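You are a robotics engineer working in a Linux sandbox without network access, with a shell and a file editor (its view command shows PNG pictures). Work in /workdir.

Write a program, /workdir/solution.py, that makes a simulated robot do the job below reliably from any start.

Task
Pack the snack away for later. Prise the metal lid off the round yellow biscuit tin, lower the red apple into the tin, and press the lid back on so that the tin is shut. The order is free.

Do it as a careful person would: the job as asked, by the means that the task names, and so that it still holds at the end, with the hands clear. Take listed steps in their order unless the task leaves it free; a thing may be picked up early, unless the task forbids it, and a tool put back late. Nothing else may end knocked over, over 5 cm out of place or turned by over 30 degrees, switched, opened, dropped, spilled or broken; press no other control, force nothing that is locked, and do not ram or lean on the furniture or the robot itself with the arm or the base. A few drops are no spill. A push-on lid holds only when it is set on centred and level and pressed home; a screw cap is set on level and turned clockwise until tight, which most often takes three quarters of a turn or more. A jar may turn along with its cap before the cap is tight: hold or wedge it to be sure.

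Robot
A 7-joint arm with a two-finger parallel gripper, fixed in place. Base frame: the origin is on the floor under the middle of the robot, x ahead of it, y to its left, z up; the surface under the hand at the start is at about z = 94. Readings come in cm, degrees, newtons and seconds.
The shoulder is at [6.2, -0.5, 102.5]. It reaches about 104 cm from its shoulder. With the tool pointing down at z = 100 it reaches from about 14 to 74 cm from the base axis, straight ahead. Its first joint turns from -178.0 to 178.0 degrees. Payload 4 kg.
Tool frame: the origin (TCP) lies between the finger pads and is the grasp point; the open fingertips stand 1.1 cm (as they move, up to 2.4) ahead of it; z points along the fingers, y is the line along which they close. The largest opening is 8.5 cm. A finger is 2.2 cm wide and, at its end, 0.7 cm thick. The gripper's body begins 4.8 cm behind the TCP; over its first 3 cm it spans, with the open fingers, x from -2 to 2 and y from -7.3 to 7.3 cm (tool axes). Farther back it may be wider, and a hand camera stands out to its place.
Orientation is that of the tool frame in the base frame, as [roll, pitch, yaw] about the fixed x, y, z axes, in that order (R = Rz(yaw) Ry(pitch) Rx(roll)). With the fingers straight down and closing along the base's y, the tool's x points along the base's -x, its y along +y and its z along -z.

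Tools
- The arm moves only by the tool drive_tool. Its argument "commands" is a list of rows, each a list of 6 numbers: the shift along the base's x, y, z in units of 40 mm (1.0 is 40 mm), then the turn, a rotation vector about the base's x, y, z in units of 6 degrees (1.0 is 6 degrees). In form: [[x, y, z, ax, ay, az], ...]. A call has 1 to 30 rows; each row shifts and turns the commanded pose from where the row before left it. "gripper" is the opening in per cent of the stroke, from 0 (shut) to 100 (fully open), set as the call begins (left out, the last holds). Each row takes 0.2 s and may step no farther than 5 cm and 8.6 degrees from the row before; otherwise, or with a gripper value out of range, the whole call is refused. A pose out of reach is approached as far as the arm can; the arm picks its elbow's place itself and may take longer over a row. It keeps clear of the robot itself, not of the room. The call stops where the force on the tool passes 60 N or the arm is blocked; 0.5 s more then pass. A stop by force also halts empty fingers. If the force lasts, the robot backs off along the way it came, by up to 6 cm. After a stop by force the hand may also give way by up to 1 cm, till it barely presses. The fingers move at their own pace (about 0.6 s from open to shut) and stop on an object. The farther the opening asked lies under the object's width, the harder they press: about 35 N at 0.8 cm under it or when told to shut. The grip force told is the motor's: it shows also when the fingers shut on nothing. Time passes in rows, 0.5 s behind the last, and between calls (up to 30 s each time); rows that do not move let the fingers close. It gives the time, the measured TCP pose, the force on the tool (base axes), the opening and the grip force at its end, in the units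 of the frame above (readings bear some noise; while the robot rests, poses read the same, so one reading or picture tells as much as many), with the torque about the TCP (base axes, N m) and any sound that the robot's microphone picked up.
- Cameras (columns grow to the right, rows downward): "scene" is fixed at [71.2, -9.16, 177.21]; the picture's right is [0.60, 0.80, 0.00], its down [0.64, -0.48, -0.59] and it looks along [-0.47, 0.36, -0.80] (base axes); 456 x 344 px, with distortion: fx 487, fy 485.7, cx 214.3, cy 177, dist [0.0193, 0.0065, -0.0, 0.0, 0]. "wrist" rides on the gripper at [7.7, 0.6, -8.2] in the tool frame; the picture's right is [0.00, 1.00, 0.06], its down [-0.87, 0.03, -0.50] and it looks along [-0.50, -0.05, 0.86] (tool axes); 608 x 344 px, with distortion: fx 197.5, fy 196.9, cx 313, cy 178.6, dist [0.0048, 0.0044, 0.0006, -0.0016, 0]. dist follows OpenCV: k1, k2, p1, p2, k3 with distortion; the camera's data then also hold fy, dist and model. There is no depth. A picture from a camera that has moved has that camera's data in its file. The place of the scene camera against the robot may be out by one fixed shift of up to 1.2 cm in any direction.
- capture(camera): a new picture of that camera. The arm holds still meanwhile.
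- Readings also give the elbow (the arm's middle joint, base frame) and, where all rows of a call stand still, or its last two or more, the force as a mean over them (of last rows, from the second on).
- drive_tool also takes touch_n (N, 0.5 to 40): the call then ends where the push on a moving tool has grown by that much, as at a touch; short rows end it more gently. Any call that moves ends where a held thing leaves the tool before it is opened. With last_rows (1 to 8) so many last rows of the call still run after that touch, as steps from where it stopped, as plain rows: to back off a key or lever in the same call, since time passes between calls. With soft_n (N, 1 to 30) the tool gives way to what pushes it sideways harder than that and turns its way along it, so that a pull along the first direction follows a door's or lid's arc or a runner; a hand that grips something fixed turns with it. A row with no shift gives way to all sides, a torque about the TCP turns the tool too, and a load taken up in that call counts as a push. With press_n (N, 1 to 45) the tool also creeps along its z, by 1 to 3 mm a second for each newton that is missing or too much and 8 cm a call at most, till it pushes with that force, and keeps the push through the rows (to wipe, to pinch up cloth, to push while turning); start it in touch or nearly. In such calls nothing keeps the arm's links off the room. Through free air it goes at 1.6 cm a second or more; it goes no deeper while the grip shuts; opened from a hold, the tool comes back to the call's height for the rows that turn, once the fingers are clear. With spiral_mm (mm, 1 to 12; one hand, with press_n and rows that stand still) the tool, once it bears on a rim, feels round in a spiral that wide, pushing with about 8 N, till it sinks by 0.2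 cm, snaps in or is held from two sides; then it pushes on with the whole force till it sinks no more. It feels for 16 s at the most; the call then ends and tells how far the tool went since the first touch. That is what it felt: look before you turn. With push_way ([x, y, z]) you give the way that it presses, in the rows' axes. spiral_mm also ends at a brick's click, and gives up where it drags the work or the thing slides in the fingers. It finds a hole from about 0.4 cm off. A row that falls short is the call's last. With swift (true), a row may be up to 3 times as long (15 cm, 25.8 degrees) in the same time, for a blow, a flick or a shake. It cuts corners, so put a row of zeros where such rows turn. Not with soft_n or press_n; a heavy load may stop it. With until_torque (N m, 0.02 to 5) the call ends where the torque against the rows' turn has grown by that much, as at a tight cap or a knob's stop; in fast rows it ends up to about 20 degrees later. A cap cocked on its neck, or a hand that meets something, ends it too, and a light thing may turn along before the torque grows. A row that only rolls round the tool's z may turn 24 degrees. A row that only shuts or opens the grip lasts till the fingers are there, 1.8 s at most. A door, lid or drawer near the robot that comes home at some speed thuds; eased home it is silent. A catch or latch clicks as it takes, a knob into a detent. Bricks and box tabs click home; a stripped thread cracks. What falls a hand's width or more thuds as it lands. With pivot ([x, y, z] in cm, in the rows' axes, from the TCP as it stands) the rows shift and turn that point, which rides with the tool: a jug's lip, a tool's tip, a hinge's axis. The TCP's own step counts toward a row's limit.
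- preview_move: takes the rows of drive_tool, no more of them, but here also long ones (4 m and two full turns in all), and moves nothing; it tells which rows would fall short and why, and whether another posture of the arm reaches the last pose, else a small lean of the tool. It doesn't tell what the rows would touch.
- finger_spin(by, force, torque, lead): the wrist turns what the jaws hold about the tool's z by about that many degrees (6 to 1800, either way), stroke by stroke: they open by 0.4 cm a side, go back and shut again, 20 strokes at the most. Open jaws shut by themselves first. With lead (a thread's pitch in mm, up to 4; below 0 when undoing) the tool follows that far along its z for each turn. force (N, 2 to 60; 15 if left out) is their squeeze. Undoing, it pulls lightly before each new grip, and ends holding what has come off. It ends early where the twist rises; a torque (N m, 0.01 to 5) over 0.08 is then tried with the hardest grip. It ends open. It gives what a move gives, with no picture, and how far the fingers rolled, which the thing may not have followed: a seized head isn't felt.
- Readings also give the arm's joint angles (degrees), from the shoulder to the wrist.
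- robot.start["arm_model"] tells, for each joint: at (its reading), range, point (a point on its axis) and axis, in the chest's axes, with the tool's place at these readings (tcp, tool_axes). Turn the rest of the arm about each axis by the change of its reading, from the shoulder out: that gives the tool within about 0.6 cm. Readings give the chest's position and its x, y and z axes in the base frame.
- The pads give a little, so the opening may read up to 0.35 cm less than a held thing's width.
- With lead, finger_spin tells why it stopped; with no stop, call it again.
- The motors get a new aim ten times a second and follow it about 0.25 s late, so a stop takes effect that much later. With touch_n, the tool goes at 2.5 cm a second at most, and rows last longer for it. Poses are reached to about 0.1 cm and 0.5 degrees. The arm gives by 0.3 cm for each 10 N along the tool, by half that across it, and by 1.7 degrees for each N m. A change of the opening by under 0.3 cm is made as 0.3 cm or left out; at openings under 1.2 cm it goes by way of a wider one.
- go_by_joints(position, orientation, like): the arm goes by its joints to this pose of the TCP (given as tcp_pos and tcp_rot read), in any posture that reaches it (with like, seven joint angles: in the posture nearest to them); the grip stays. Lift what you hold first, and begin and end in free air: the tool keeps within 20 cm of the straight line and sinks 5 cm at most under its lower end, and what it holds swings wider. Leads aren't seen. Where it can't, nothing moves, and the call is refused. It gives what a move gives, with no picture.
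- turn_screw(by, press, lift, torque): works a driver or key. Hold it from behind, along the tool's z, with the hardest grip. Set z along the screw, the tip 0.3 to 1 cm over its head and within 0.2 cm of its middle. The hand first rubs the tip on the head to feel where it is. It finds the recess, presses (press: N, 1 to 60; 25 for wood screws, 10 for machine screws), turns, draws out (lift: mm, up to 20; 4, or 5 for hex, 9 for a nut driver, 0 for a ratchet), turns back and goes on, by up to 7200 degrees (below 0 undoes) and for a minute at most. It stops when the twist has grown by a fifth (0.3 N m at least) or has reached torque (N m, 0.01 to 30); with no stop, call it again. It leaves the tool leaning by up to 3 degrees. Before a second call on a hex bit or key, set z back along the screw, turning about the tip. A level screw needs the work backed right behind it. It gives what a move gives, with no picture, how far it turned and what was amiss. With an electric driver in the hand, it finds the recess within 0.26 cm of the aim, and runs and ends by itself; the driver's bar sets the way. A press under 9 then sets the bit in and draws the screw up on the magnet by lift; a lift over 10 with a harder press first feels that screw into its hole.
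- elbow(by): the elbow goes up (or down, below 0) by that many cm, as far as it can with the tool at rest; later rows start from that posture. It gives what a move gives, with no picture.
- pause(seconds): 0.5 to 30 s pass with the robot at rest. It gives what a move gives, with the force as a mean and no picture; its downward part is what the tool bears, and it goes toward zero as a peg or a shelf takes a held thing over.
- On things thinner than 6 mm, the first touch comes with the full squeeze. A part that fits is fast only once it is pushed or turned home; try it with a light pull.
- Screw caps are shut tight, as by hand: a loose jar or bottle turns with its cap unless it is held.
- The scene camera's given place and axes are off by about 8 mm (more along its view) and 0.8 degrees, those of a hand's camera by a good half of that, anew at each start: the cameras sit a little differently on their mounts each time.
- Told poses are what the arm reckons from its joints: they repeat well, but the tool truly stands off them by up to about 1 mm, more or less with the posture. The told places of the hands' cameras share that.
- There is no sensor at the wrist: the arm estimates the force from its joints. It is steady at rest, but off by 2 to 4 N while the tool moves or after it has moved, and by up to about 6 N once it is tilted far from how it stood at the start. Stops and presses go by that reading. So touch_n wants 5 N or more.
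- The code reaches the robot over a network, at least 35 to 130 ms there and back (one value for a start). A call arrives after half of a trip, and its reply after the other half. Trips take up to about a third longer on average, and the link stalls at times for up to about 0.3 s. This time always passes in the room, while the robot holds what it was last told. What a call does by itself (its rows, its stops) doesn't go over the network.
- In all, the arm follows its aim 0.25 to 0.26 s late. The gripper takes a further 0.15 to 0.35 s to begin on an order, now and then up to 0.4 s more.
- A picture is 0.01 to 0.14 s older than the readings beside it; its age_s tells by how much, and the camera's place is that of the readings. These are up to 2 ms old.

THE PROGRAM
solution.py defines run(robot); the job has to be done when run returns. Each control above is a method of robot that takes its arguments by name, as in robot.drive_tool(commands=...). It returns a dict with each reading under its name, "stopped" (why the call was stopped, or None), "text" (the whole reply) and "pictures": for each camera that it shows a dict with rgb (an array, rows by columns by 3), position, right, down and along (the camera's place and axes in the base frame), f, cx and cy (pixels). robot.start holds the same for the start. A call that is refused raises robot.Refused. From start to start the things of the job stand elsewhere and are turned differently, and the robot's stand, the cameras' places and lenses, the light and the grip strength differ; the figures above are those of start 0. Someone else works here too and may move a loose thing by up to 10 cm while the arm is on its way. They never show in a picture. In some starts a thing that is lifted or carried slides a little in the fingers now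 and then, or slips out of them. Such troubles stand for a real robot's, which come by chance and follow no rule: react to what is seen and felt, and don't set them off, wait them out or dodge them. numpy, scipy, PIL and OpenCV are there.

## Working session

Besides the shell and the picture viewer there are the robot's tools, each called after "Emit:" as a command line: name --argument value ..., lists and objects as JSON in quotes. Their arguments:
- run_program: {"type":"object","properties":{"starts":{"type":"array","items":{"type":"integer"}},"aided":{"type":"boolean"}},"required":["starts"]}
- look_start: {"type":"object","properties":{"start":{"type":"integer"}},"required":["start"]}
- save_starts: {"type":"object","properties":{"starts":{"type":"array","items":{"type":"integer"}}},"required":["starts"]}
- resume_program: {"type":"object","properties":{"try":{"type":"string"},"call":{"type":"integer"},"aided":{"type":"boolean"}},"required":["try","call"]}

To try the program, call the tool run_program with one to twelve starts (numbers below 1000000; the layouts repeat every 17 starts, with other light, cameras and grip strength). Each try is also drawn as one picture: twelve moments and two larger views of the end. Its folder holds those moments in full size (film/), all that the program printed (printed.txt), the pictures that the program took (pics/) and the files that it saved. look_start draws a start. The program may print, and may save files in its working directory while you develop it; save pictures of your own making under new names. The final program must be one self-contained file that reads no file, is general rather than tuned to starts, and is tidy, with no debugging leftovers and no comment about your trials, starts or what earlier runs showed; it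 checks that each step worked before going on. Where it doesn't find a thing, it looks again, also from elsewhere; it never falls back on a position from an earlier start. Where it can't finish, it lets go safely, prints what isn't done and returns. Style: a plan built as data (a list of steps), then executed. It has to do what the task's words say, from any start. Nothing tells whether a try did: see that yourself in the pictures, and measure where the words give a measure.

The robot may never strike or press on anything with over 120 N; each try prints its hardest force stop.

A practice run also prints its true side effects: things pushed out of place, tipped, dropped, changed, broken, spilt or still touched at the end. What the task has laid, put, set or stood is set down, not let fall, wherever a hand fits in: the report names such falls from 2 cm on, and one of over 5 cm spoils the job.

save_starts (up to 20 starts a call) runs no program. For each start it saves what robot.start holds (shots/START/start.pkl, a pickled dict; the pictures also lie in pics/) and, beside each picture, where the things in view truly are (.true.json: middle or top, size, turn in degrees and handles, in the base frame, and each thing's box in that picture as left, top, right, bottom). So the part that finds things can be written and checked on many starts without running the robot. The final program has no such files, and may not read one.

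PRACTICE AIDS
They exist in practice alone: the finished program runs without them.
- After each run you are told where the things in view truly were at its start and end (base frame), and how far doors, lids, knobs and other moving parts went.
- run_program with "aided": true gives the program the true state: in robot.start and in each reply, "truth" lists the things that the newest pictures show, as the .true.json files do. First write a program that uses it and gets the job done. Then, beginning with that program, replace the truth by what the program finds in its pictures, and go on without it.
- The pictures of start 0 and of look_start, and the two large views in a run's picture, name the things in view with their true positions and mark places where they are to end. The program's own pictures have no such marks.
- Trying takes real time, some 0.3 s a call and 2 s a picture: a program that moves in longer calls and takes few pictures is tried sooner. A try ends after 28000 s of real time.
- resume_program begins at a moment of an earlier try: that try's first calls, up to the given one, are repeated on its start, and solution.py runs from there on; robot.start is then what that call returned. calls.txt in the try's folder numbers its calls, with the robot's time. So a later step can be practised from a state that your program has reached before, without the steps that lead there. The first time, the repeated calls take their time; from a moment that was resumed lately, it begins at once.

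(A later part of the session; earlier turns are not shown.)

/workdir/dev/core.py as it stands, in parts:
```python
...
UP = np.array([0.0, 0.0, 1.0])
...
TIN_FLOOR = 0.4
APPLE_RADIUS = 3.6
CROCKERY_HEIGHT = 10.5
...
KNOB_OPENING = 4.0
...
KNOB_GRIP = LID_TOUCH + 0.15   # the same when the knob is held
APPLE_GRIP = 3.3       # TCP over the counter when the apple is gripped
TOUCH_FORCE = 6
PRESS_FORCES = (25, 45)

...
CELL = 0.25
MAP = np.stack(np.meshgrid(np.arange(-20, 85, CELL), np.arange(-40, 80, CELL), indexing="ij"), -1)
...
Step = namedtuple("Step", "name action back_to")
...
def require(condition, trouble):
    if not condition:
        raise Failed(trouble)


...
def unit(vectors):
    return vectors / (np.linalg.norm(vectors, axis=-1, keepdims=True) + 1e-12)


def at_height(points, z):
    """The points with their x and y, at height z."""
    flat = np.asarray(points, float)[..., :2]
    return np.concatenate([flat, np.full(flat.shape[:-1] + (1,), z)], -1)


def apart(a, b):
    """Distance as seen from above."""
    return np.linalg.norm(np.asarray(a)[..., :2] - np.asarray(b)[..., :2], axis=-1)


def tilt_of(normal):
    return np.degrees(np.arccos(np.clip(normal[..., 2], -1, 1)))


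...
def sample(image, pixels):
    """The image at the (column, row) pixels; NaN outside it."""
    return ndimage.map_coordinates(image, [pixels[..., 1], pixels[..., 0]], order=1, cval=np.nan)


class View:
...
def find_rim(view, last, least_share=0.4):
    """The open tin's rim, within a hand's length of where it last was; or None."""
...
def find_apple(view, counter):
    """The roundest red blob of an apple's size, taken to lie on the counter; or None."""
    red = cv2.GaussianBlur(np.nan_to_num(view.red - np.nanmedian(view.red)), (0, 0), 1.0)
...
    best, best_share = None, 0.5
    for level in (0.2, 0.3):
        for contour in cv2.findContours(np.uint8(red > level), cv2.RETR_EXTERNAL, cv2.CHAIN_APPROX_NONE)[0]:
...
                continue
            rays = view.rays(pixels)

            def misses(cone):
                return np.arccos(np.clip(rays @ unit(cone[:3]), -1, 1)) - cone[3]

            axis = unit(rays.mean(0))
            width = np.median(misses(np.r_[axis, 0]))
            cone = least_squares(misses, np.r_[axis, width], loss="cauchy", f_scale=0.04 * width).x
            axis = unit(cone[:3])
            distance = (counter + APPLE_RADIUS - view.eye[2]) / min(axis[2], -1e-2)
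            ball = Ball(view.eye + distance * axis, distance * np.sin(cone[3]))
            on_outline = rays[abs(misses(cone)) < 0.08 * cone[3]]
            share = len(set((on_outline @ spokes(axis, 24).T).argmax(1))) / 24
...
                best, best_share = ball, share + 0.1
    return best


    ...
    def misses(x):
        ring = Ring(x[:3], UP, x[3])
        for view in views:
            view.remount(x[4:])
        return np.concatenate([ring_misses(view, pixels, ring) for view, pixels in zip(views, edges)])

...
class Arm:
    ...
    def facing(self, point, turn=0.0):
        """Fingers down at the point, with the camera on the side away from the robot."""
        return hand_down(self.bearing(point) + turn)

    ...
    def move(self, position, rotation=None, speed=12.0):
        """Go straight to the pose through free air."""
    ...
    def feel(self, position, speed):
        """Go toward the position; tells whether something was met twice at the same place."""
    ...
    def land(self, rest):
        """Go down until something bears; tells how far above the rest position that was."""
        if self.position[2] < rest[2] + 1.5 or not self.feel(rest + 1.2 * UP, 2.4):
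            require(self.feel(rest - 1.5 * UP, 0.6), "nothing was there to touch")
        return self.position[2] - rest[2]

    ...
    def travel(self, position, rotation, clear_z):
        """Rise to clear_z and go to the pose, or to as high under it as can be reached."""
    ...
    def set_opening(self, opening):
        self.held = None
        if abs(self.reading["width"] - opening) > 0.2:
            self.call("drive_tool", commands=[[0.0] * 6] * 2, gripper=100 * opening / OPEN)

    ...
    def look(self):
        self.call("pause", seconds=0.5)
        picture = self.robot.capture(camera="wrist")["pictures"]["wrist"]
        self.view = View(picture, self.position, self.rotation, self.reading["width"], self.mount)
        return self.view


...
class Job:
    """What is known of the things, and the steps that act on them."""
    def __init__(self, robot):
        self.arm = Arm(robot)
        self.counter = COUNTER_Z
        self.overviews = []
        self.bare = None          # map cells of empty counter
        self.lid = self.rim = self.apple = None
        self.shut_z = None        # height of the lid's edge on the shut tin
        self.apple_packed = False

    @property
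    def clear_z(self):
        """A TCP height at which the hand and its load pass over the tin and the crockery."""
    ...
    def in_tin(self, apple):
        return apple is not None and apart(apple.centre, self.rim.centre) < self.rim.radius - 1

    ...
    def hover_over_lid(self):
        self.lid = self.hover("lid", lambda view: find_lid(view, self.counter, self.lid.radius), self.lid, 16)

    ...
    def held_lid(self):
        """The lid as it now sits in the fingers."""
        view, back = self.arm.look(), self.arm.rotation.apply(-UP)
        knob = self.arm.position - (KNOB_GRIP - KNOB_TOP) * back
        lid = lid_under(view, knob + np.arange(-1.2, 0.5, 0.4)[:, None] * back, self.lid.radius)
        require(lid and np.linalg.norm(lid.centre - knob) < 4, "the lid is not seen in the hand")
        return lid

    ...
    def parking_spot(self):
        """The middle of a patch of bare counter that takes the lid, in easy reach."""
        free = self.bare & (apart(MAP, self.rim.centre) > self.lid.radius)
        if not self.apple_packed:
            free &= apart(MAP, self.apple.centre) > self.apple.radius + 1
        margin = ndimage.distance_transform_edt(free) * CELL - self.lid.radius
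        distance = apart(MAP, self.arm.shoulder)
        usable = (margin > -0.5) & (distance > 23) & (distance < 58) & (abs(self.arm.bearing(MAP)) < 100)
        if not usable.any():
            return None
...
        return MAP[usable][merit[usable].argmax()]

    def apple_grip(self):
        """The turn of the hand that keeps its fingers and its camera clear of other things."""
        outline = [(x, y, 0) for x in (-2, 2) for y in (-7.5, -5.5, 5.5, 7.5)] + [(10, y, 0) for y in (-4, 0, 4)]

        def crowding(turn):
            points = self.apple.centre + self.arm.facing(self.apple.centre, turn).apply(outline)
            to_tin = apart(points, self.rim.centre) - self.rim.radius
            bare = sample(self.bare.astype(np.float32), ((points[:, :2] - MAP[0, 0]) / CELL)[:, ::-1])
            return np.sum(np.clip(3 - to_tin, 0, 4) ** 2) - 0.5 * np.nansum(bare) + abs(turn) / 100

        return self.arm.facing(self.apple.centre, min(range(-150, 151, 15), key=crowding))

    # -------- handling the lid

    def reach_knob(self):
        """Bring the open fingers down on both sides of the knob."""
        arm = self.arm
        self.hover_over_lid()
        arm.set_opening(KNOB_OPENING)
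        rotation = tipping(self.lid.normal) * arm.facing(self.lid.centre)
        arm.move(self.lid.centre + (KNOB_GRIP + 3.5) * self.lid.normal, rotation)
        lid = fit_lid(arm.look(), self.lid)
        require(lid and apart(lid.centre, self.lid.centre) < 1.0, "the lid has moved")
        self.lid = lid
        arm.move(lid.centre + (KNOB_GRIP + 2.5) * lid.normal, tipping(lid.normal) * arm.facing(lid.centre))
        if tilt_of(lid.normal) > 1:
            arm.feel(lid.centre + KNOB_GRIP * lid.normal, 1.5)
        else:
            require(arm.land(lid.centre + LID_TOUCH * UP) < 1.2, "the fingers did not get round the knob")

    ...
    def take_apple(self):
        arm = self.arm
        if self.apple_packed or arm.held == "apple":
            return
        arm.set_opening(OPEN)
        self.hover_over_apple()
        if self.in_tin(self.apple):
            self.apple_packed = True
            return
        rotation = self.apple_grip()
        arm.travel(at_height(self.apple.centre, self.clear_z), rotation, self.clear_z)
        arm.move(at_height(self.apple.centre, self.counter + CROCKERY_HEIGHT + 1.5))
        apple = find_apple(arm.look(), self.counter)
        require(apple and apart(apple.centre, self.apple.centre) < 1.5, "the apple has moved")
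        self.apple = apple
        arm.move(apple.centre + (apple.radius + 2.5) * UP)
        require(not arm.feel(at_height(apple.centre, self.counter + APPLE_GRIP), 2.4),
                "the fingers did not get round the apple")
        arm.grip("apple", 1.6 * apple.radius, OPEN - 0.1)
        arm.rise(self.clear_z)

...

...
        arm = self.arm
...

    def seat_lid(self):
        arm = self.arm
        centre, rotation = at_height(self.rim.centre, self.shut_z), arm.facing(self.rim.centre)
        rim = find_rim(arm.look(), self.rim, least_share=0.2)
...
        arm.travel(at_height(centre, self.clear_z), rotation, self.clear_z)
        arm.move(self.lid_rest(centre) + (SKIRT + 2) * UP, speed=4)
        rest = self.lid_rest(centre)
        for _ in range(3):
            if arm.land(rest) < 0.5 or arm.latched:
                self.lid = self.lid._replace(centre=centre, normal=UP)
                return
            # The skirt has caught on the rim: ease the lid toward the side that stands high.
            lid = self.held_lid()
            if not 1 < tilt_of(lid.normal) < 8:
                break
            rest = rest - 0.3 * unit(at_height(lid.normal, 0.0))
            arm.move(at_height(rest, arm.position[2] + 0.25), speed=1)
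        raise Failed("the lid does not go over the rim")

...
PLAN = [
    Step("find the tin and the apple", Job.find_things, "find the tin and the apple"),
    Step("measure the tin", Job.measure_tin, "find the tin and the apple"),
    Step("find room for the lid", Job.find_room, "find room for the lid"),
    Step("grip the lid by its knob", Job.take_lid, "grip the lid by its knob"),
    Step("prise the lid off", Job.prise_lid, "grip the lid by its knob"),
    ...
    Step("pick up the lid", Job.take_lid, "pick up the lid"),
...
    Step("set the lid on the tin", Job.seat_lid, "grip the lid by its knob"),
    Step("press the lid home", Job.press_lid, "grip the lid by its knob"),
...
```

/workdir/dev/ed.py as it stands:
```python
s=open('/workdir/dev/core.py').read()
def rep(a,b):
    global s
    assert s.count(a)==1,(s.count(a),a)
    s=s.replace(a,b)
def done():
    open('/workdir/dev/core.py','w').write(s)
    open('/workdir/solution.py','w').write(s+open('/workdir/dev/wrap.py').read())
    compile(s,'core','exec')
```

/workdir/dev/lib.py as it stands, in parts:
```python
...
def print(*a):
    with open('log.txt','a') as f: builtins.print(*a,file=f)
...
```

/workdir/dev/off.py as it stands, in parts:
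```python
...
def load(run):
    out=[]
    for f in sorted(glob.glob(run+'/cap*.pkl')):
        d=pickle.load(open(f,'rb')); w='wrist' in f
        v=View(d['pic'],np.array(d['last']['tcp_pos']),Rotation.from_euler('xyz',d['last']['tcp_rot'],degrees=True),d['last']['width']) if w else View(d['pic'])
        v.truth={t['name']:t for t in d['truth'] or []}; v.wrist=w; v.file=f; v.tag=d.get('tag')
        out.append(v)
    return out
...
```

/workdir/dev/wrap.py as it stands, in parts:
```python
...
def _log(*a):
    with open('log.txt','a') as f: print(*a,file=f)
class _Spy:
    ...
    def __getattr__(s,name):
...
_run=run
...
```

View /workdir/dev/c.png

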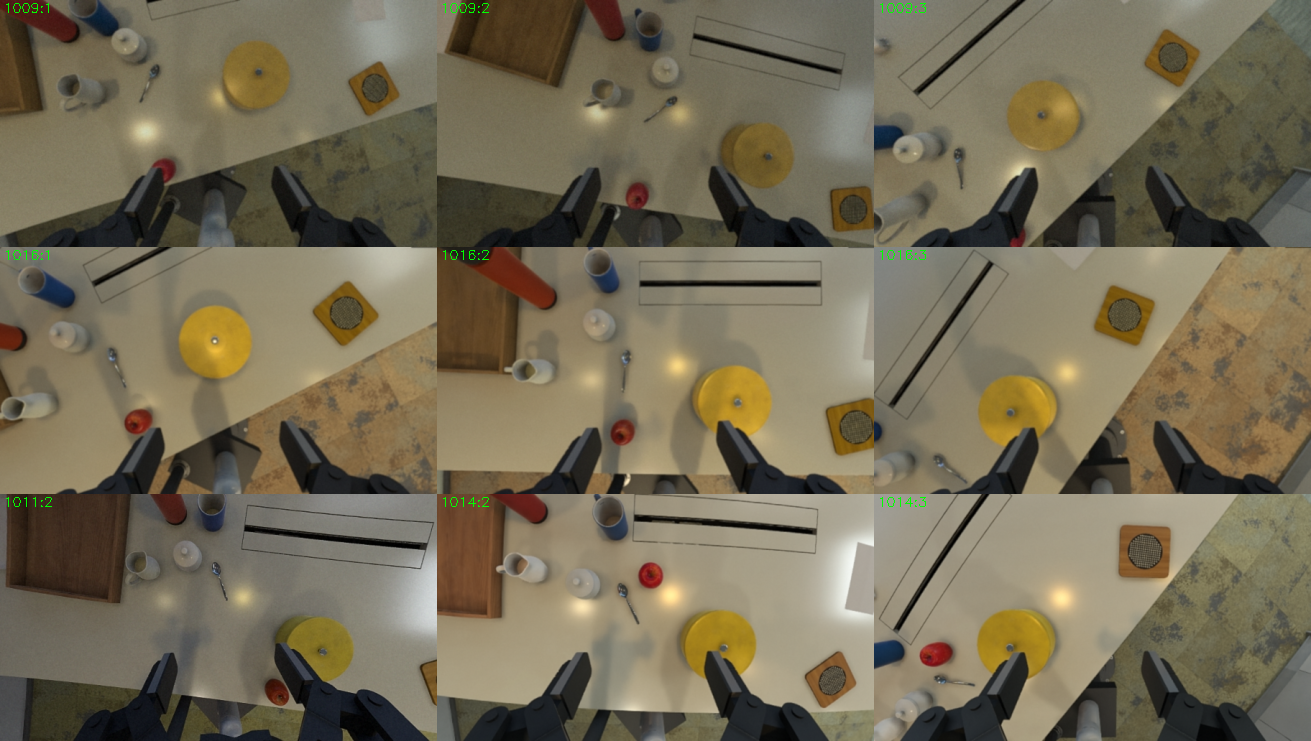

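```bash
cd /workdir && python3 - <<'E'
import sys; sys.path.insert(0,'/workdir/dev')
from ed import *
rep('''    """The roundest red blob of an apple's size, taken to lie on the counter; or None."""
    red = cv2.GaussianBlur(np.nan_to_num(view.red - np.nanmedian(view.red)), (0, 0), 1.0)
    cut_off = ndimage.binary_dilation(view.hidden, iterations=4, border_value=True)
    best, best_share = None, 0.5
    for level in (0.2, 0.3):
        for contour in cv2.findContours(np.uint8(red > level), cv2.RETR_EXTERNAL, cv2.CHAIN_APPROX_NONE)[0]:
            pixels = contour[:, 0][~cut_off[contour[:, 0, 1], contour[:, 0, 0]]]
            if len(pixels) < 40:
                continue
''','''    """The roundest red blob of an apple's size, taken to lie on the counter; or None."""
    red = cv2.GaussianBlur(np.nan_to_num(view.red - np.nanmedian(view.red)), (0, 0), 1.0)
    by_the_hand = ndimage.binary_dilation(view.hidden, iterations=4)
    at_the_border = np.pad(np.zeros(np.subtract(red.shape, 2), bool), 1, constant_values=True)
    best, best_share = None, 0.5
    for level in (0.2, 0.3):
        for contour in cv2.findContours(np.uint8(red > level), cv2.RETR_EXTERNAL, cv2.CHAIN_APPROX_NONE)[0]:
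            columns, rows = contour[:, 0].T
            pixels = contour[:, 0][~by_the_hand[rows, columns]]
            if len(pixels) < 40 or at_the_border[rows, columns].any():
                continue
''')
rep('''            if abs(ball.radius / APPLE_RADIUS - 1) < 0.2 and share > best_share:
''','''            compact = np.mean(misses(cone) > 0.3 * cone[3]) < 0.2
            if compact and abs(ball.radius / APPLE_RADIUS - 1) < 0.2 and share > best_share:
''')
rep('''        merit = np.minimum(margin, 4) - 0.06 * apart(MAP, self.rim.centre) - 0.15 * np.maximum(distance - 50, 0)
''','''        merit = (np.minimum(margin, 6) + 0.15 * np.minimum(apart(MAP, self.apple.centre), 25)
                 - 0.08 * apart(MAP, self.rim.centre) - 0.15 * np.maximum(distance - 52, 0))
''')
rep('''    def seat_lid(self):
        arm = self.arm
        centre, rotation = at_height(self.rim.centre, self.shut_z), arm.facing(self.rim.centre)
        side = np.sign(rotation.inv().apply(arm.position - centre)[1]) or 1
        arm.travel(centre + rotation.apply([5, 13 * side, -11.5]), rotation, self.clear_z)
        rim = find_rim(arm.look(), self.rim, least_share=0.2)
        require(rim is None or apart(rim.centre, centre) < 1.5, "the tin has moved")
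''','''    def bring_lid(self):
        """Stop short of the tin, where the camera still sees its rim past the lid."""
        arm = self.arm
        rotation = arm.facing(self.rim.centre)
        side = np.sign(rotation.inv().apply(arm.position - self.rim.centre)[1]) or 1
        arm.travel(self.rim.centre + rotation.apply([5, 13 * side, -11.5]), rotation, self.clear_z)

    def seat_lid(self):
        arm = self.arm
        centre, rotation = at_height(self.rim.centre, self.shut_z), arm.facing(self.rim.centre)
        rim = find_rim(arm.look(), self.rim, least_share=0.2)
        require(rim is None or apart(rim.centre, centre) < 0.8, "the tin has moved")
''')
rep('''    Step("set the lid on the tin", Job.seat_lid,''','''    Step("bring the lid to the tin", Job.bring_lid, "pick up the lid"),
    Step("set the lid on the tin", Job.seat_lid,''')
done()
E
cat > dev/ap.py <<'E'
import sys; sys.path.insert(0,'dev')
from off import *
for run in sys.argv[1:]:
    V=load(run); T={}
    for v in V[:3]: T.update(v.truth)
    z=T['biscuit tin']['foot_top_z'][0]; o=[]; A=T['apple']['centre']; P={tuple(A[:2])}
    for i,v in enumerate(V):
        if 'apple' in v.truth:
            A=v.truth['apple']['centre']
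            if v.tag=='pick up the apple': P.add(tuple(A[:2]))
        if v.tag.startswith('find the tin') or v.tag in('pick up the apple','see that the apple is in the tin') or i==4:
            a=find_apple(v,z); o.append('-' if a is None else '%.1f'%apart(a.centre,A))
    print(run[5:],' '.join(o),P if len(P)>1 else '')
E
python3 -W ignore dev/ap.py runs/012_* runs/013_*
```

```text
012_start1001 - 0.6 - - 0.2 0.2 0.2 0.2 
012_start1002 0.3 0.3 0.2 0.3 0.2 0.1 0.1 
012_start1003 0.2 0.4 - 0.3 0.7 0.4 0.9 
012_start1004 1.5 1.7 - - 1.2 1.2 1.2 1.0 
012_start1005 0.4 0.7 - 0.5 0.6 0.3 0.7 
012_start1006 0.8 0.9 - 0.8 0.8 0.8 0.9 
013_start1001 - 0.6 - - 0.3 0.2 0.2 
013_start1007 0.7 0.3 1.3 0.7 0.2 0.2 0.1 0.1 
013_start1008 0.6 0.5 - 0.8 0.3 0.3 0.4 0.4 
013_start1009 - 1.0 - - 
013_start1010 0.2 0.4 - - 0.4 0.3 0.4 
013_start1011 0.8 - 0.5 0.7 0.8 0.4 1.0 
013_start1012 0.8 0.6 - - 0.7 0.5 0.4 
013_start1013 0.6 0.5 - 0.4 0.7 0.6 0.9 
013_start1014 0.9 0.5 0.9 0.8 0.3 0.1 0.4 
013_start1015 0.1 0.3 - 0.4 0.2 0.3 0.4 
013_start1016 0.4 0.4 - - 0.2 0.2 0.3 
013_start1017 1.2 1.1 - - 1.0 1.0 0.9 
```

```bash
cd /workdir && cat > dev/inject.py <<'E'

# ---- development: injected drops
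_TINS=[(46.9,24.5),(51.8,16.2),(47.5,10.2),(49.2,13.7),(48.2,18.9),(49.6,15.4),(56.4,13.2),(49.8,9.3),(48.5,10.8),(52.3,8.6),(49.2,15.0),(43.3,20.3),(48.8,10.3),(46.8,22.9),(52.2,10.5),(51.1,16.7),(45.0,16.4)]
class _Inj(_Spy):
    def __init__(s,r):
        super().__init__(r)
        c=[t for t in r.start['truth'] if t['name']=='biscuit tin'][0]['centre']
        s.tin=np.array(c); s.plan=INJECT.get(int(np.argmin(apart(np.array(_TINS),c))))
    def go_by_joints(s,**kw):
        if s.plan and s.tag==s.plan[0]:
            off=s.plan[1]; s.plan=None
            p=np.array(s.last['tcp_pos']); q=np.array(kw['position'])
            far=p if apart(p,s.tin)>apart(q,s.tin) else q
            t=at_height(s.tin+unit(at_height(far-s.tin,0))*off,p[2])
            drive=s.__getattr__('drive_tool')
            drive(commands=[list((t-p)/4/12)+[0,0,0]]*12)
            _log('INJECT drop at',t)
            drive(commands=[[0]*6]*3,gripper=100); drive(commands=[[0]*6]*2,gripper=0)
        return s.__getattr__('go_by_joints')(**kw)
def run(robot): _run(_Inj(robot))
E
cat > dev/mk.sh <<'E'
(cat dev/core.py dev/wrap.py dev/inject.py; echo "$1") > solution.py
E
sed -i 's/s.k>900/s.k>450/' dev/wrap.py
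sh dev/mk.sh "P,A,B='set the lid down','lower the apple into the tin','bring the lid to the tin'
TRIES_PER_STEP=2
INJECT={0:(P,3),1:(P,8),2:(P,12),3:(B,14),4:(B,17),5:(A,5),7:(A,9),8:(A,11),9:(A,22)}"
```

```text
(no output)
```

Emit:
run_program --starts '[0,1,2,3,4,5,7,8,9]' --aided true

```text
start 0: the program ran to its end; ended at 209 s after 137 calls; force stops 0; side effects: none; picture: runs/014_start0/film.png
truly, at the start (base frame, cm): biscuit tin middle [46.9, 24.5, 98.3], turned -28.0 degrees; apple middle [23.0, 25.0, 97.3], turned 33.0 degrees; lid middle [46.9, 24.5, 102.8], turned -28.0 degrees
truly, at the end (base frame, cm): biscuit tin middle [46.9, 24.5, 98.3], turned -28.0 degrees; lid middle [46.9, 24.5, 102.8], turned -21.0 degrees; teaspoon middle [36.1, 47.2, 94.8], turned 79.0 degrees; near cable flap middle [71.2, 46.6, 93.8], turned to -0.0 degrees (shut 0.0, open 100.0)
truly, parts that move: near cable flap turns from 0 (shut) to 100 (open) degrees: -0 at the start, -0 to -0 on the way, -0 at the end
Could not set the lid down: the lid slipped out of the fingers.
The apple is in the tin and the lid is pressed home.

start 1: the program ran to its end; ended at 227 s after 140 calls; force stops 0; side effects: none; picture: runs/014_start1/film.png
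truly, at the start (base frame, cm): biscuit tin middle [51.8, 16.2, 98.9], turned -48.0 degrees; apple middle [13.6, 40.9, 98.0], turned 178.0 degrees; lid middle [51.8, 16.2, 103.5], turned -48.0 degrees; teaspoon middle [43.3, 45.4, 95.4], turned 47.0 degrees
truly, at the end (base frame, cm): biscuit tin middle [51.8, 16.2, 98.9], turned -48.0 degrees; lid middle [51.8, 16.2, 103.5], turned -66.0 degrees; teaspoon middle [43.3, 45.4, 95.4], turned 47.0 degrees; near cable flap middle [78.0, 38.7, 94.4], turned to -0.0 degrees (shut 0.0, open 100.0)
truly, parts that move: near cable flap turns from 0 (shut) to 100 (open) degrees: -0 at the start, -0 to -0 on the way, -0 at the end
Could not set the lid down: the lid slipped out of the fingers.
The apple is in the tin and the lid is pressed home.

start 2: the program ran to its end; ended at 209 s after 138 calls; force stops 0; side effects: none; picture: runs/014_start2/film.png
truly, at the start (base frame, cm): biscuit tin middle [47.5, 10.2, 98.0], turned -57.0 degrees; apple middle [23.0, 19.8, 97.1], turned 32.0 degrees; lid middle [47.5, 10.2, 102.6], turned -57.0 degrees
truly, at the end (base frame, cm): biscuit tin middle [47.6, 10.2, 98.0], turned -57.0 degrees; lid middle [47.6, 10.2, 102.7], turned -44.0 degrees; teaspoon middle [44.0, 38.3, 94.5], turned 89.0 degrees; near cable flap middle [75.3, 30.2, 93.5], turned to -0.0 degrees (shut 0.0, open 100.0)
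truly, parts that move: near cable flap turns from 0 (shut) to 100 (open) degrees: -0 at the start, -0 to -0 on the way, -0 at the end
Could not set the lid down: the lid slipped out of the fingers.
The apple is in the tin and the lid is pressed home.

start 3: the program ran to its end; ended at 211 s after 135 calls; force stops 0; side effects: none; picture: runs/014_start3/film.png
truly, at the start (base frame, cm): biscuit tin middle [49.2, 13.7, 98.4], turned -61.0 degrees; apple middle [23.9, 38.5, 97.5], turned 36.0 degrees; lid middle [49.2, 13.7, 103.0], turned -61.0 degrees
truly, at the end (base frame, cm): biscuit tin middle [49.3, 13.6, 98.4], turned -61.0 degrees; lid middle [49.3, 13.6, 103.0], turned -72.0 degrees; near cable flap middle [74.7, 37.4, 93.9], turned to -0.0 degrees (shut 0.0, open 100.0); teaspoon middle [40.5, 47.7, 94.9], turned 17.0 degrees
truly, parts that move: near cable flap turns from 0 (shut) to 100 (open) degrees: -0 at the start, -0 to -0 on the way, -0 at the end
Could not bring the lid to the tin: the lid slipped out of the fingers.
The apple is in the tin and the lid is pressed home.

start 4: the program ran to its end; ended at 222 s after 136 calls; force stops 0; side effects: none; picture: runs/014_start4/film.png
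truly, at the start (base frame, cm): biscuit tin middle [48.2, 18.9, 99.1], turned -40.0 degrees; apple middle [39.6, 42.7, 98.2], turned 7.0 degrees; lid middle [48.2, 18.9, 103.7], turned -40.0 degrees
truly, at the end (base frame, cm): biscuit tin middle [48.3, 19.1, 99.1], turned -40.0 degrees; lid middle [48.3, 19.1, 103.7], turned -48.0 degrees; teaspoon middle [29.3, 47.2, 95.6], turned 26.0 degrees
truly, parts that move: near cable flap turns from 0 (shut) to 100 (open) degrees: -0 at the start, -0 to -0 on the way, -0 at the end; far cable flap turns from 0 (shut) to 100 (open) degrees: -0 at the start, -0 to -0 on the way, -0 at the end
Could not bring the lid to the tin: the lid slipped out of the fingers.
The apple is in the tin and the lid is pressed home.

start 5: the program ran to its end; ended at 185 s after 121 calls; force stops 0; side effects: apple was dropped, not set down; apple was let fall 11 cm into its place; picture: runs/014_start5/film.png
truly, at the start (base frame, cm): biscuit tin middle [49.6, 15.4, 99.0], turned -52.0 degrees; apple middle [26.6, 38.8, 98.0], turned 114.0 degrees; lid middle [49.6, 15.4, 103.5], turned -52.0 degrees; teaspoon middle [36.2, 47.1, 95.5], turned 12.0 degrees; sugar bowl lid middle [28.9, 55.9, 102.3], turned -4.0 degrees; sugar bowl middle [28.9, 55.9, 98.0], turned -4.0 degrees
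truly, at the end (base frame, cm): biscuit tin middle [49.6, 15.4, 99.0], turned -52.0 degrees; lid middle [49.6, 15.4, 103.5], turned -53.0 degrees; near cable flap middle [74.5, 37.9, 94.5], turned to -0.0 degrees (shut 0.0, open 100.0); teaspoon middle [36.2, 47.1, 95.5], turned 12.0 degrees
truly, parts that move: near cable flap turns from 0 (shut) to 100 (open) degrees: -0 at the start, -0 to -0 on the way, -0 at the end; far cable flap turns from 0 (shut) to 100 (open) degrees: -0 at the start, -0 to -0 on the way, -0 at the end
Could not lower the apple into the tin: the apple slipped out of the fingers.
The apple is in the tin and the lid is pressed home.

start 7: the program ran to its end; ended at 189 s after 118 calls; force stops 0; side effects: apple was dropped, not set down; apple was let fall 11 cm into its place; picture: runs/014_start7/film.png
truly, at the start (base frame, cm): biscuit tin middle [49.8, 9.3, 99.0], turned -29.0 degrees; apple middle [30.1, 31.6, 98.1], turned -164.0 degrees; lid middle [49.8, 9.3, 103.6], turned -29.0 degrees
truly, at the end (base frame, cm): biscuit tin middle [49.9, 9.2, 99.0], turned -29.0 degrees; lid middle [49.9, 9.2, 103.6], turned -29.0 degrees; teaspoon middle [39.4, 37.6, 95.5], turned -28.0 degrees; near cable flap middle [77.5, 30.1, 94.5], turned to -0.0 degrees (shut 0.0, open 100.0)
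truly, parts that move: near cable flap turns from 0 (shut) to 100 (open) degrees: -0 at the start, -0 to -0 on the way, -0 at the end; far cable flap turns from 0 (shut) to 100 (open) degrees: -0 at the start, -0 to -0 on the way, -0 at the end
Could not lower the apple into the tin: the apple slipped out of the fingers.
The apple is in the tin and the lid is pressed home.

start 8: the program ran to its end; ended at 224 s after 135 calls; force stops 0; side effects: none; picture: runs/014_start8/film.png
truly, at the start (base frame, cm): biscuit tin middle [48.5, 10.8, 99.1], turned -44.0 degrees; apple middle [30.2, 4.6, 98.2], turned -80.0 degrees; lid middle [48.5, 10.8, 103.7], turned -44.0 degrees; teaspoon middle [40.2, 46.2, 95.6], turned 69.0 degrees; sugar bowl lid middle [36.9, 58.8, 102.5], turned -30.0 degrees; sugar bowl middle [36.9, 58.8, 98.1], turned -30.0 degrees; milk jug middle [22.8, 64.6, 99.9], turned -169.0 degrees; blue mug middle [52.7, 65.1, 99.6], turned 51.0 degrees
truly, at the end (base frame, cm): biscuit tin middle [48.6, 10.8, 99.1], turned -44.0 degrees; lid middle [48.6, 10.8, 103.7], turned -44.0 degrees
truly, parts that move: near cable flap turns from 0 (shut) to 100 (open) degrees: -0 at the start, -0 to -0 on the way, -0 at the end
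Could not lower the apple into the tin: the apple slipped out of the fingers.
The apple is in the tin and the lid is pressed home.

start 9: the program ran to its end; ended at 205 s after 134 calls; force stops 0; side effects: none; picture: runs/014_start9/film.png
truly, at the start (base frame, cm): biscuit tin middle [52.3, 8.6, 98.3], turned -38.0 degrees; apple middle [25.1, 34.2, 97.4], turned -129.0 degrees; lid middle [52.3, 8.6, 102.9], turned -38.0 degrees
truly, at the end (base frame, cm): biscuit tin middle [52.3, 8.6, 98.3], turned -38.0 degrees; lid middle [52.3, 8.6, 102.8], turned -41.0 degrees; teaspoon middle [48.0, 40.8, 94.8], turned -12.0 degrees; near cable flap middle [79.5, 29.4, 93.8], turned to -0.0 degrees (shut 0.0, open 100.0)
truly, parts that move: near cable flap turns from 0 (shut) to 100 (open) degrees: -0 at the start, -0 to -0 on the way, -0 at the end
Could not lower the apple into the tin: the apple slipped out of the fingers.
The apple is in the tin and the lid is pressed home.
```

```bash
cd /workdir; for s in 0 1 2 3 4 5 7 8 9; do echo == $s; awk '/INJECT/{p=1} p' runs/014_start$s/log.txt | grep "CAP\|->" | head -6 | sed -e 's/radius=.*//; s/wrist//; s/biscuit //; s/Ring(centre=//' | tr -d "'()" | cut -c1-130; done
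```

```text
== 0
  CAP 13  [tin, [46.9, 24.5, 98.3], 0, apple, [23.0, 25.0, 97.3], 0, lid, [48.8, 20.6, 103.7], 10]
   -> find_lid [ 48.73,  20.62, 103.6 ], normal=[ 0.06, -0.16,  0.99], 
  CAP 14  [tin, [46.9, 24.5, 98.3], 0, apple, [23.0, 25.0, 97.3], 0, lid, [48.8, 20.6, 103.7], 10]
   -> find_lid [ 48.64,  20.54, 103.97], normal=[ 0.04, -0.19,  0.98], 
  CAP 15  [tin, [46.9, 24.5, 98.3], 0, apple, [23.0, 25.0, 97.3], 0, lid, [48.8, 20.6, 103.7], 10]
  CAP 16  [tin, [46.9, 24.5, 98.3], 0, apple, [23.0, 25.0, 97.3], 0, lid, [48.7, 20.6, 109.9], 10]
== 1
  CAP 13  [tin, [51.8, 16.2, 98.9], 0, apple, [13.6, 40.9, 98.0], 0, lid, [37.6, 23.8, 100.8], 28]
   -> find_lid None
  CAP 14  [tin, [51.8, 16.2, 98.9], 0, apple, [13.6, 40.9, 98.0], 0, lid, [37.6, 23.8, 100.8], 28]
   -> find_lid [ 37.72,  23.71, 100.62], normal=[-0.4 ,  0.22,  0.89], 
  CAP 15  [tin, [51.8, 16.2, 98.9], 0, apple, [13.6, 40.9, 98.0], 0, lid, [37.6, 23.8, 100.8], 28]
   -> find_lid [ 37.72,  23.81, 100.66], normal=[-0.4 ,  0.22,  0.89], 
== 2
  CAP 13  [tin, [47.5, 10.2, 98.0], 0, apple, [23.0, 19.8, 97.1], 0, lid, [53.5, -2.5, 100.2], 29]
   -> find_lid [ 53.42,  -2.15, 100.26], normal=[ 0.21, -0.42,  0.89], 
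  CAP 14  [tin, [47.5, 10.2, 98.0], 0, apple, [23.0, 19.8, 97.1], 0, lid, [53.5, -2.5, 100.2], 29]
   -> find_lid [53.36, -2.42, 99.99], normal=[ 0.2 , -0.43,  0.88], 
  CAP 15  [tin, [47.5, 10.2, 98.0], 0, apple, [23.0, 19.8, 97.1], 0, lid, [53.5, -2.5, 100.2], 29]
  CAP 16  [tin, [47.5, 10.2, 98.0], 0, apple, [23.0, 19.8, 97.1], 0, lid, [53.3, -2.6, 108.0], 29]
== 3
  CAP 20  [tin, [49.3, 13.6, 98.4], 0, apple, [49.4, 13.5, 97.9], 0, lid, [56.8, 1.3, 100.5], 29]
   -> find_lid None
  CAP 21  [tin, [49.3, 13.6, 98.4], 0, apple, [49.4, 13.5, 97.9], 0, lid, [56.8, 1.3, 100.5], 29]
   -> find_lid [ 57.02,   1.54, 100.31], normal=[ 0.25, -0.41,  0.88], 
  CAP 22  [tin, [49.3, 13.6, 98.4], 0, apple, [49.4, 13.5, 97.9], 0, lid, [56.8, 1.3, 100.5], 29]
   -> find_lid [ 56.7 ,   1.36, 100.56], normal=[ 0.23, -0.41,  0.88], 
== 4
  CAP 20  [tin, [48.3, 18.9, 99.1], 0, apple, [48.2, 19.0, 98.6], 0, lid, [56.8, 3.3, 100.8], 26]
   -> find_lid None
  CAP 21  [tin, [48.3, 18.9, 99.1], 0, apple, [48.2, 19.0, 98.6], 0, lid, [56.8, 3.3, 100.8], 26]
   -> find_lid [ 56.83,   3.52, 100.87], normal=[ 0.2 , -0.38,  0.9 ], 
  CAP 22  [tin, [48.3, 18.9, 99.1], 0, apple, [48.2, 19.0, 98.6], 0, lid, [56.8, 3.3, 100.8], 26]
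   -> find_lid [ 56.74,   3.49, 100.82], normal=[ 0.19, -0.38,  0.91], 
== 5
  CAP 16  [tin, [49.6, 15.3, 99.0], 0, apple, [50.6, 11.9, 98.7], 92]
   -> find_apple None
  CAP 17  [tin, [49.6, 15.3, 99.0], 0, apple, [50.6, 11.9, 98.7], 92]
   -> find_apple Ballcentre=[50.53, 11.79, 98.4 ], 
  CAP 18  [tin, [49.6, 15.3, 99.0], 0, apple, [50.6, 11.9, 98.7], 92, lid, [58.5, -7.9, 96.4], 0]
   -> find_apple Ballcentre=[50.16, 12.04, 98.4 ], 
== 7
  CAP 16  [tin, [49.8, 9.2, 99.0], 0, apple, [47.1, 12.1, 98.7], 101]
   -> find_apple Ballcentre=[47.49, 11.45, 98.4 ], 
  CAP 17  [tin, [49.8, 9.2, 99.0], 0, apple, [47.1, 12.1, 98.7], 101, lid, [62.1, -14.8, 96.5], 0]
   -> find_apple Ballcentre=[46.78, 12.21, 98.4 ], 
  CAP 18  [tin, [49.8, 9.2, 99.0], 0, apple, [47.1, 12.1, 98.7], 101, lid, [62.1, -14.8, 96.5], 0]
   -> find_rim [ 49.8 ,   9.22, 103.26], normal=[0., 0., 1.], 
== 8
  CAP 16  [tin, [48.5, 10.8, 99.1], 0, apple, [28.5, 7.8, 98.1], 177, lid, [58.6, -13.8, 96.6], 0]
   -> find_apple Ballcentre=[28.37,  7.81, 98.49], 
  CAP 17  [tin, [48.5, 10.8, 99.1], 0, apple, [28.5, 7.8, 98.1], 177, lid, [58.6, -13.8, 96.6], 0]
   -> find_apple Ballcentre=[28.36,  7.78, 98.49], 
  CAP 18  [tin, [48.5, 10.8, 99.1], 0, apple, [28.5, 7.8, 98.1], 177, lid, [58.6, -13.8, 96.6], 0]
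   -> find_apple Ballcentre=[28.4 ,  7.97, 98.49], 
== 9
  CAP 16  [tin, [52.3, 8.6, 98.3], 0, apple, [30.3, 35.3, 97.3], 177]
   -> find_apple Ballcentre=[30.4 , 35.24, 97.67], 
  CAP 17  [tin, [52.3, 8.6, 98.3], 0, apple, [30.3, 35.3, 97.3], 177]
   -> find_apple Ballcentre=[30.29, 35.24, 97.67], 
  CAP 18  [tin, [52.3, 8.6, 98.3], 0, apple, [30.3, 35.3, 97.3], 177]
   -> find_apple Ballcentre=[30.19, 35.27, 97.67], 
```

View /workdir/runs/014_start3/film.png

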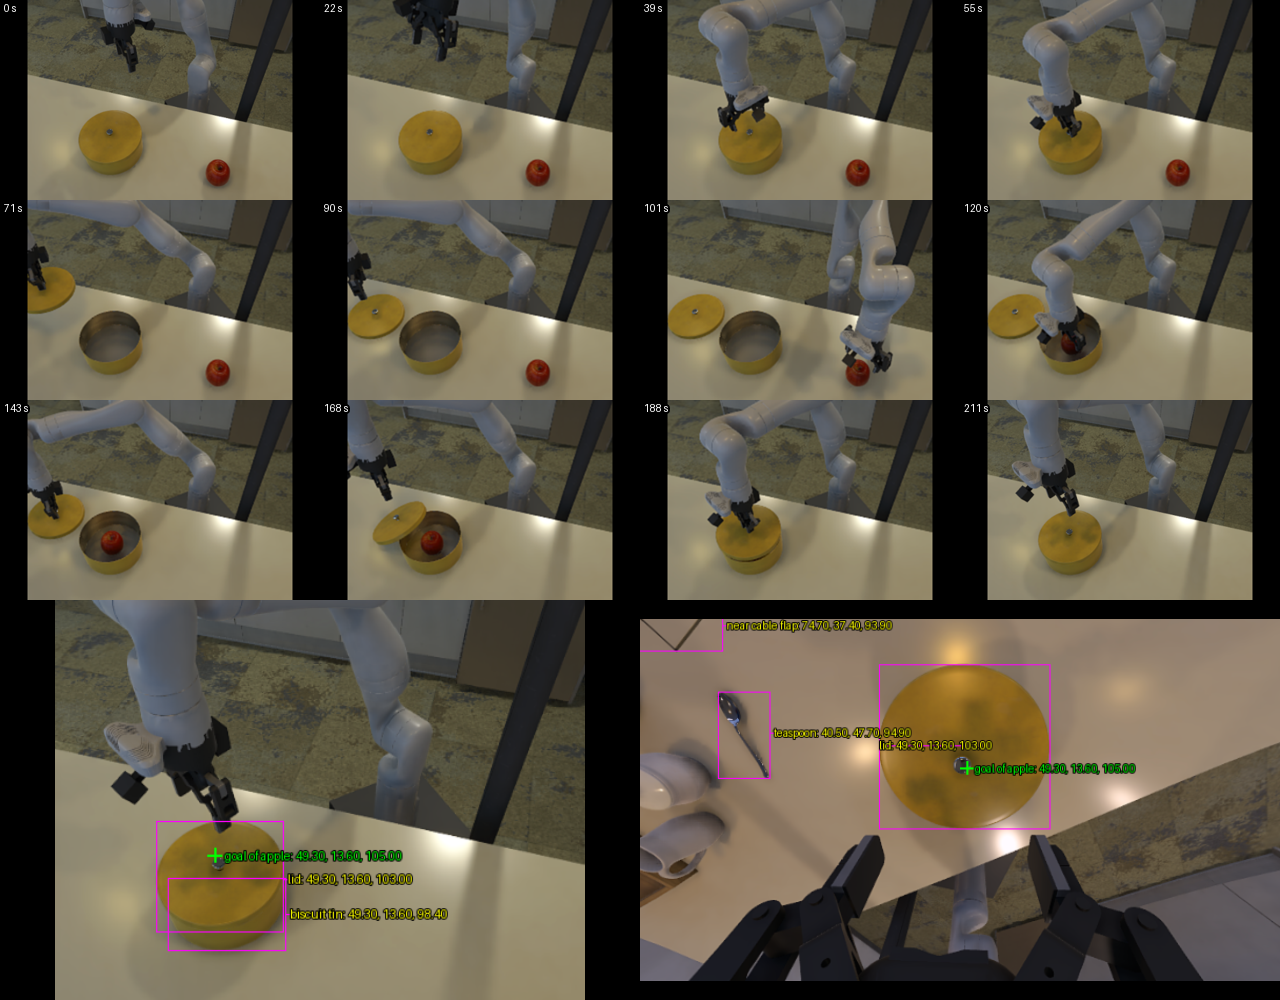

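```bash
cd /workdir && python3 - <<'E'
import sys; sys.path.insert(0,'/workdir/dev')
from ed import *
rep('''    def apple_grip(self):
        """The turn of the hand that keeps its fingers and its camera clear of other things."""
        outline = [(x, y, 0) for x in (-2, 2) for y in (-7.5, -5.5, 5.5, 7.5)] + [(10, y, 0) for y in (-4, 0, 4)]

        def crowding(turn):
            points = self.apple.centre + self.arm.facing(self.apple.centre, turn).apply(outline)
            to_tin = apart(points, self.rim.centre) - self.rim.radius
            bare = sample(self.bare.astype(np.float32), ((points[:, :2] - MAP[0, 0]) / CELL)[:, ::-1])
            return np.sum(np.clip(3 - to_tin, 0, 4) ** 2) - 0.5 * np.nansum(bare) + abs(turn) / 100

        return self.arm.facing(self.apple.centre, min(range(-150, 151, 15), key=crowding))
''','''    def apple_grip(self):
        """The TCP position for gripping the apple; inside the tin it keeps off the wall."""
        grip = at_height(self.apple.centre, self.counter + APPLE_GRIP)
        if self.in_tin(self.apple):
            excess = max(apart(grip, self.rim.centre) - (self.rim.radius - WALL_GAP), 0)
            grip += excess * unit(at_height(self.rim.centre - grip, 0.0)) + (TIN_FLOOR + 0.7) * UP
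        return grip

    def apple_turn(self):
        """The turn of the hand that keeps its fingers and its camera clear of other things."""
        outline = [(x, y, 0) for x in (-2, 2) for y in (-7.5, -5.5, 5.5, 7.5)] + [(10, y, 0) for y in (-4, 0, 4)]
        grip, side = self.apple_grip(), -1 if self.in_tin(self.apple) else 1

        def crowding(turn):
            points = grip + self.arm.facing(grip, turn).apply(outline)
            to_wall = side * (apart(points, self.rim.centre) - self.rim.radius)
            bare = sample(self.bare.astype(np.float32), ((points[:, :2] - MAP[0, 0]) / CELL)[:, ::-1])
            return np.sum(np.clip(3 - to_wall, 0, 4) ** 2) - 0.5 * np.nansum(bare) + abs(turn) / 100

        return self.arm.facing(grip, min(range(-165, 166, 15), key=crowding))
''')
rep('''APPLE_GRIP = 3.3       # TCP over the counter when the apple is gripped
''','''APPLE_GRIP = 3.3       # TCP over the counter when the apple is gripped
WALL_GAP = 5.3         # the TCP keeps this far inside the tin's wall, the open fingers along it
''')
rep('''        if self.in_tin(self.apple):
            self.apple_packed = True
            return
        rotation = self.apple_grip()
        arm.travel(at_height(self.apple.centre, self.clear_z), rotation, self.clear_z)
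        arm.move(at_height(self.apple.centre, self.counter + CROCKERY_HEIGHT + 1.5))
''','''        self.tries_in_tin += self.in_tin(self.apple)
        if self.in_tin(self.apple) and self.tries_in_tin > 2:
            print("The apple fell into the tin and can't be taken up again; it stays as it lies.")
            self.apple_packed = True
            return
        arm.travel(at_height(self.apple_grip(), self.clear_z), self.apple_turn(), self.clear_z)
        arm.move(at_height(self.apple_grip(), self.counter + CROCKERY_HEIGHT + 1.5))
''')
rep('''        arm.move(apple.centre + (apple.radius + 2.5) * UP)
        require(not arm.feel(at_height(apple.centre, self.counter + APPLE_GRIP), 2.4),
                "the fingers did not get round the apple")
''','''        arm.move(at_height(self.apple_grip(), apple.centre[2] + apple.radius + 3))
        require(not arm.feel(self.apple_grip(), 2.4), "the fingers did not get round the apple")
''')
rep('''        self.apple_packed = False

''','''        self.apple_packed = False
        self.tries_in_tin = 0     # at taking up an apple that has fallen into the tin

''')
rep('''            if arm.land(rest) < 0.5 or arm.latched:
                self.lid = self.lid._replace(centre=centre, normal=UP)
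                return
            # The skirt has caught on the rim: ease the lid toward the side that stands high.
            lid = self.held_lid()
            if not 1 < tilt_of(lid.normal) < 8:
                break
''','''            proud = arm.land(rest)
            lid = None if arm.latched else self.held_lid()
            if arm.latched or (proud < 0.5 and tilt_of(lid.normal) < 4):
                self.lid = self.lid._replace(centre=centre, normal=UP)
                return
            if not 1 < tilt_of(lid.normal) < 8:
                break
            # The skirt has caught on the rim: ease the lid toward the side that stands high.
''')
rep('''        self.hover_over_lid()
        arm.set_opening(KNOB_OPENING)
''','''        self.hover_over_lid()
        self.apple = find_apple(arm.view, self.counter) or self.apple
        arm.set_opening(KNOB_OPENING)
''')
done()
w=open('dev/inject.py').read()
w=w.replace("def run(robot): _run(_Inj(robot))","""_bring=[st for st in PLAN if st.name.startswith('bring')][0]
def _bring2(job):
    _bring.action(job); p=job.arm.robot.plan
    if p and p[0]=='offset':
        job.arm.robot.plan=None; job.rim=job.rim._replace(centre=job.rim.centre+np.r_[p[1],0]); _log('INJECT offset',p[1])
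        real=find_rim
        def once(*a,**k): globals()['find_rim']=real
        globals()['find_rim']=once
PLAN[PLAN.index(_bring)]=_bring._replace(action=_bring2)
def run(robot): _run(_Inj(robot))""")
open('dev/inject.py','w').write(w)
E
sh dev/mk.sh "P,A,B='set the lid down','lower the apple into the tin','bring the lid to the tin'
INJECT={5:(A,5),7:(A,9),8:(A,6),10:(A,7.5),0:('offset',(0.5,0)),1:('offset',(0,-0.8)),2:('offset',(2,2)),3:('offset',(-8,-4))}"
```

```text
(no output)
```

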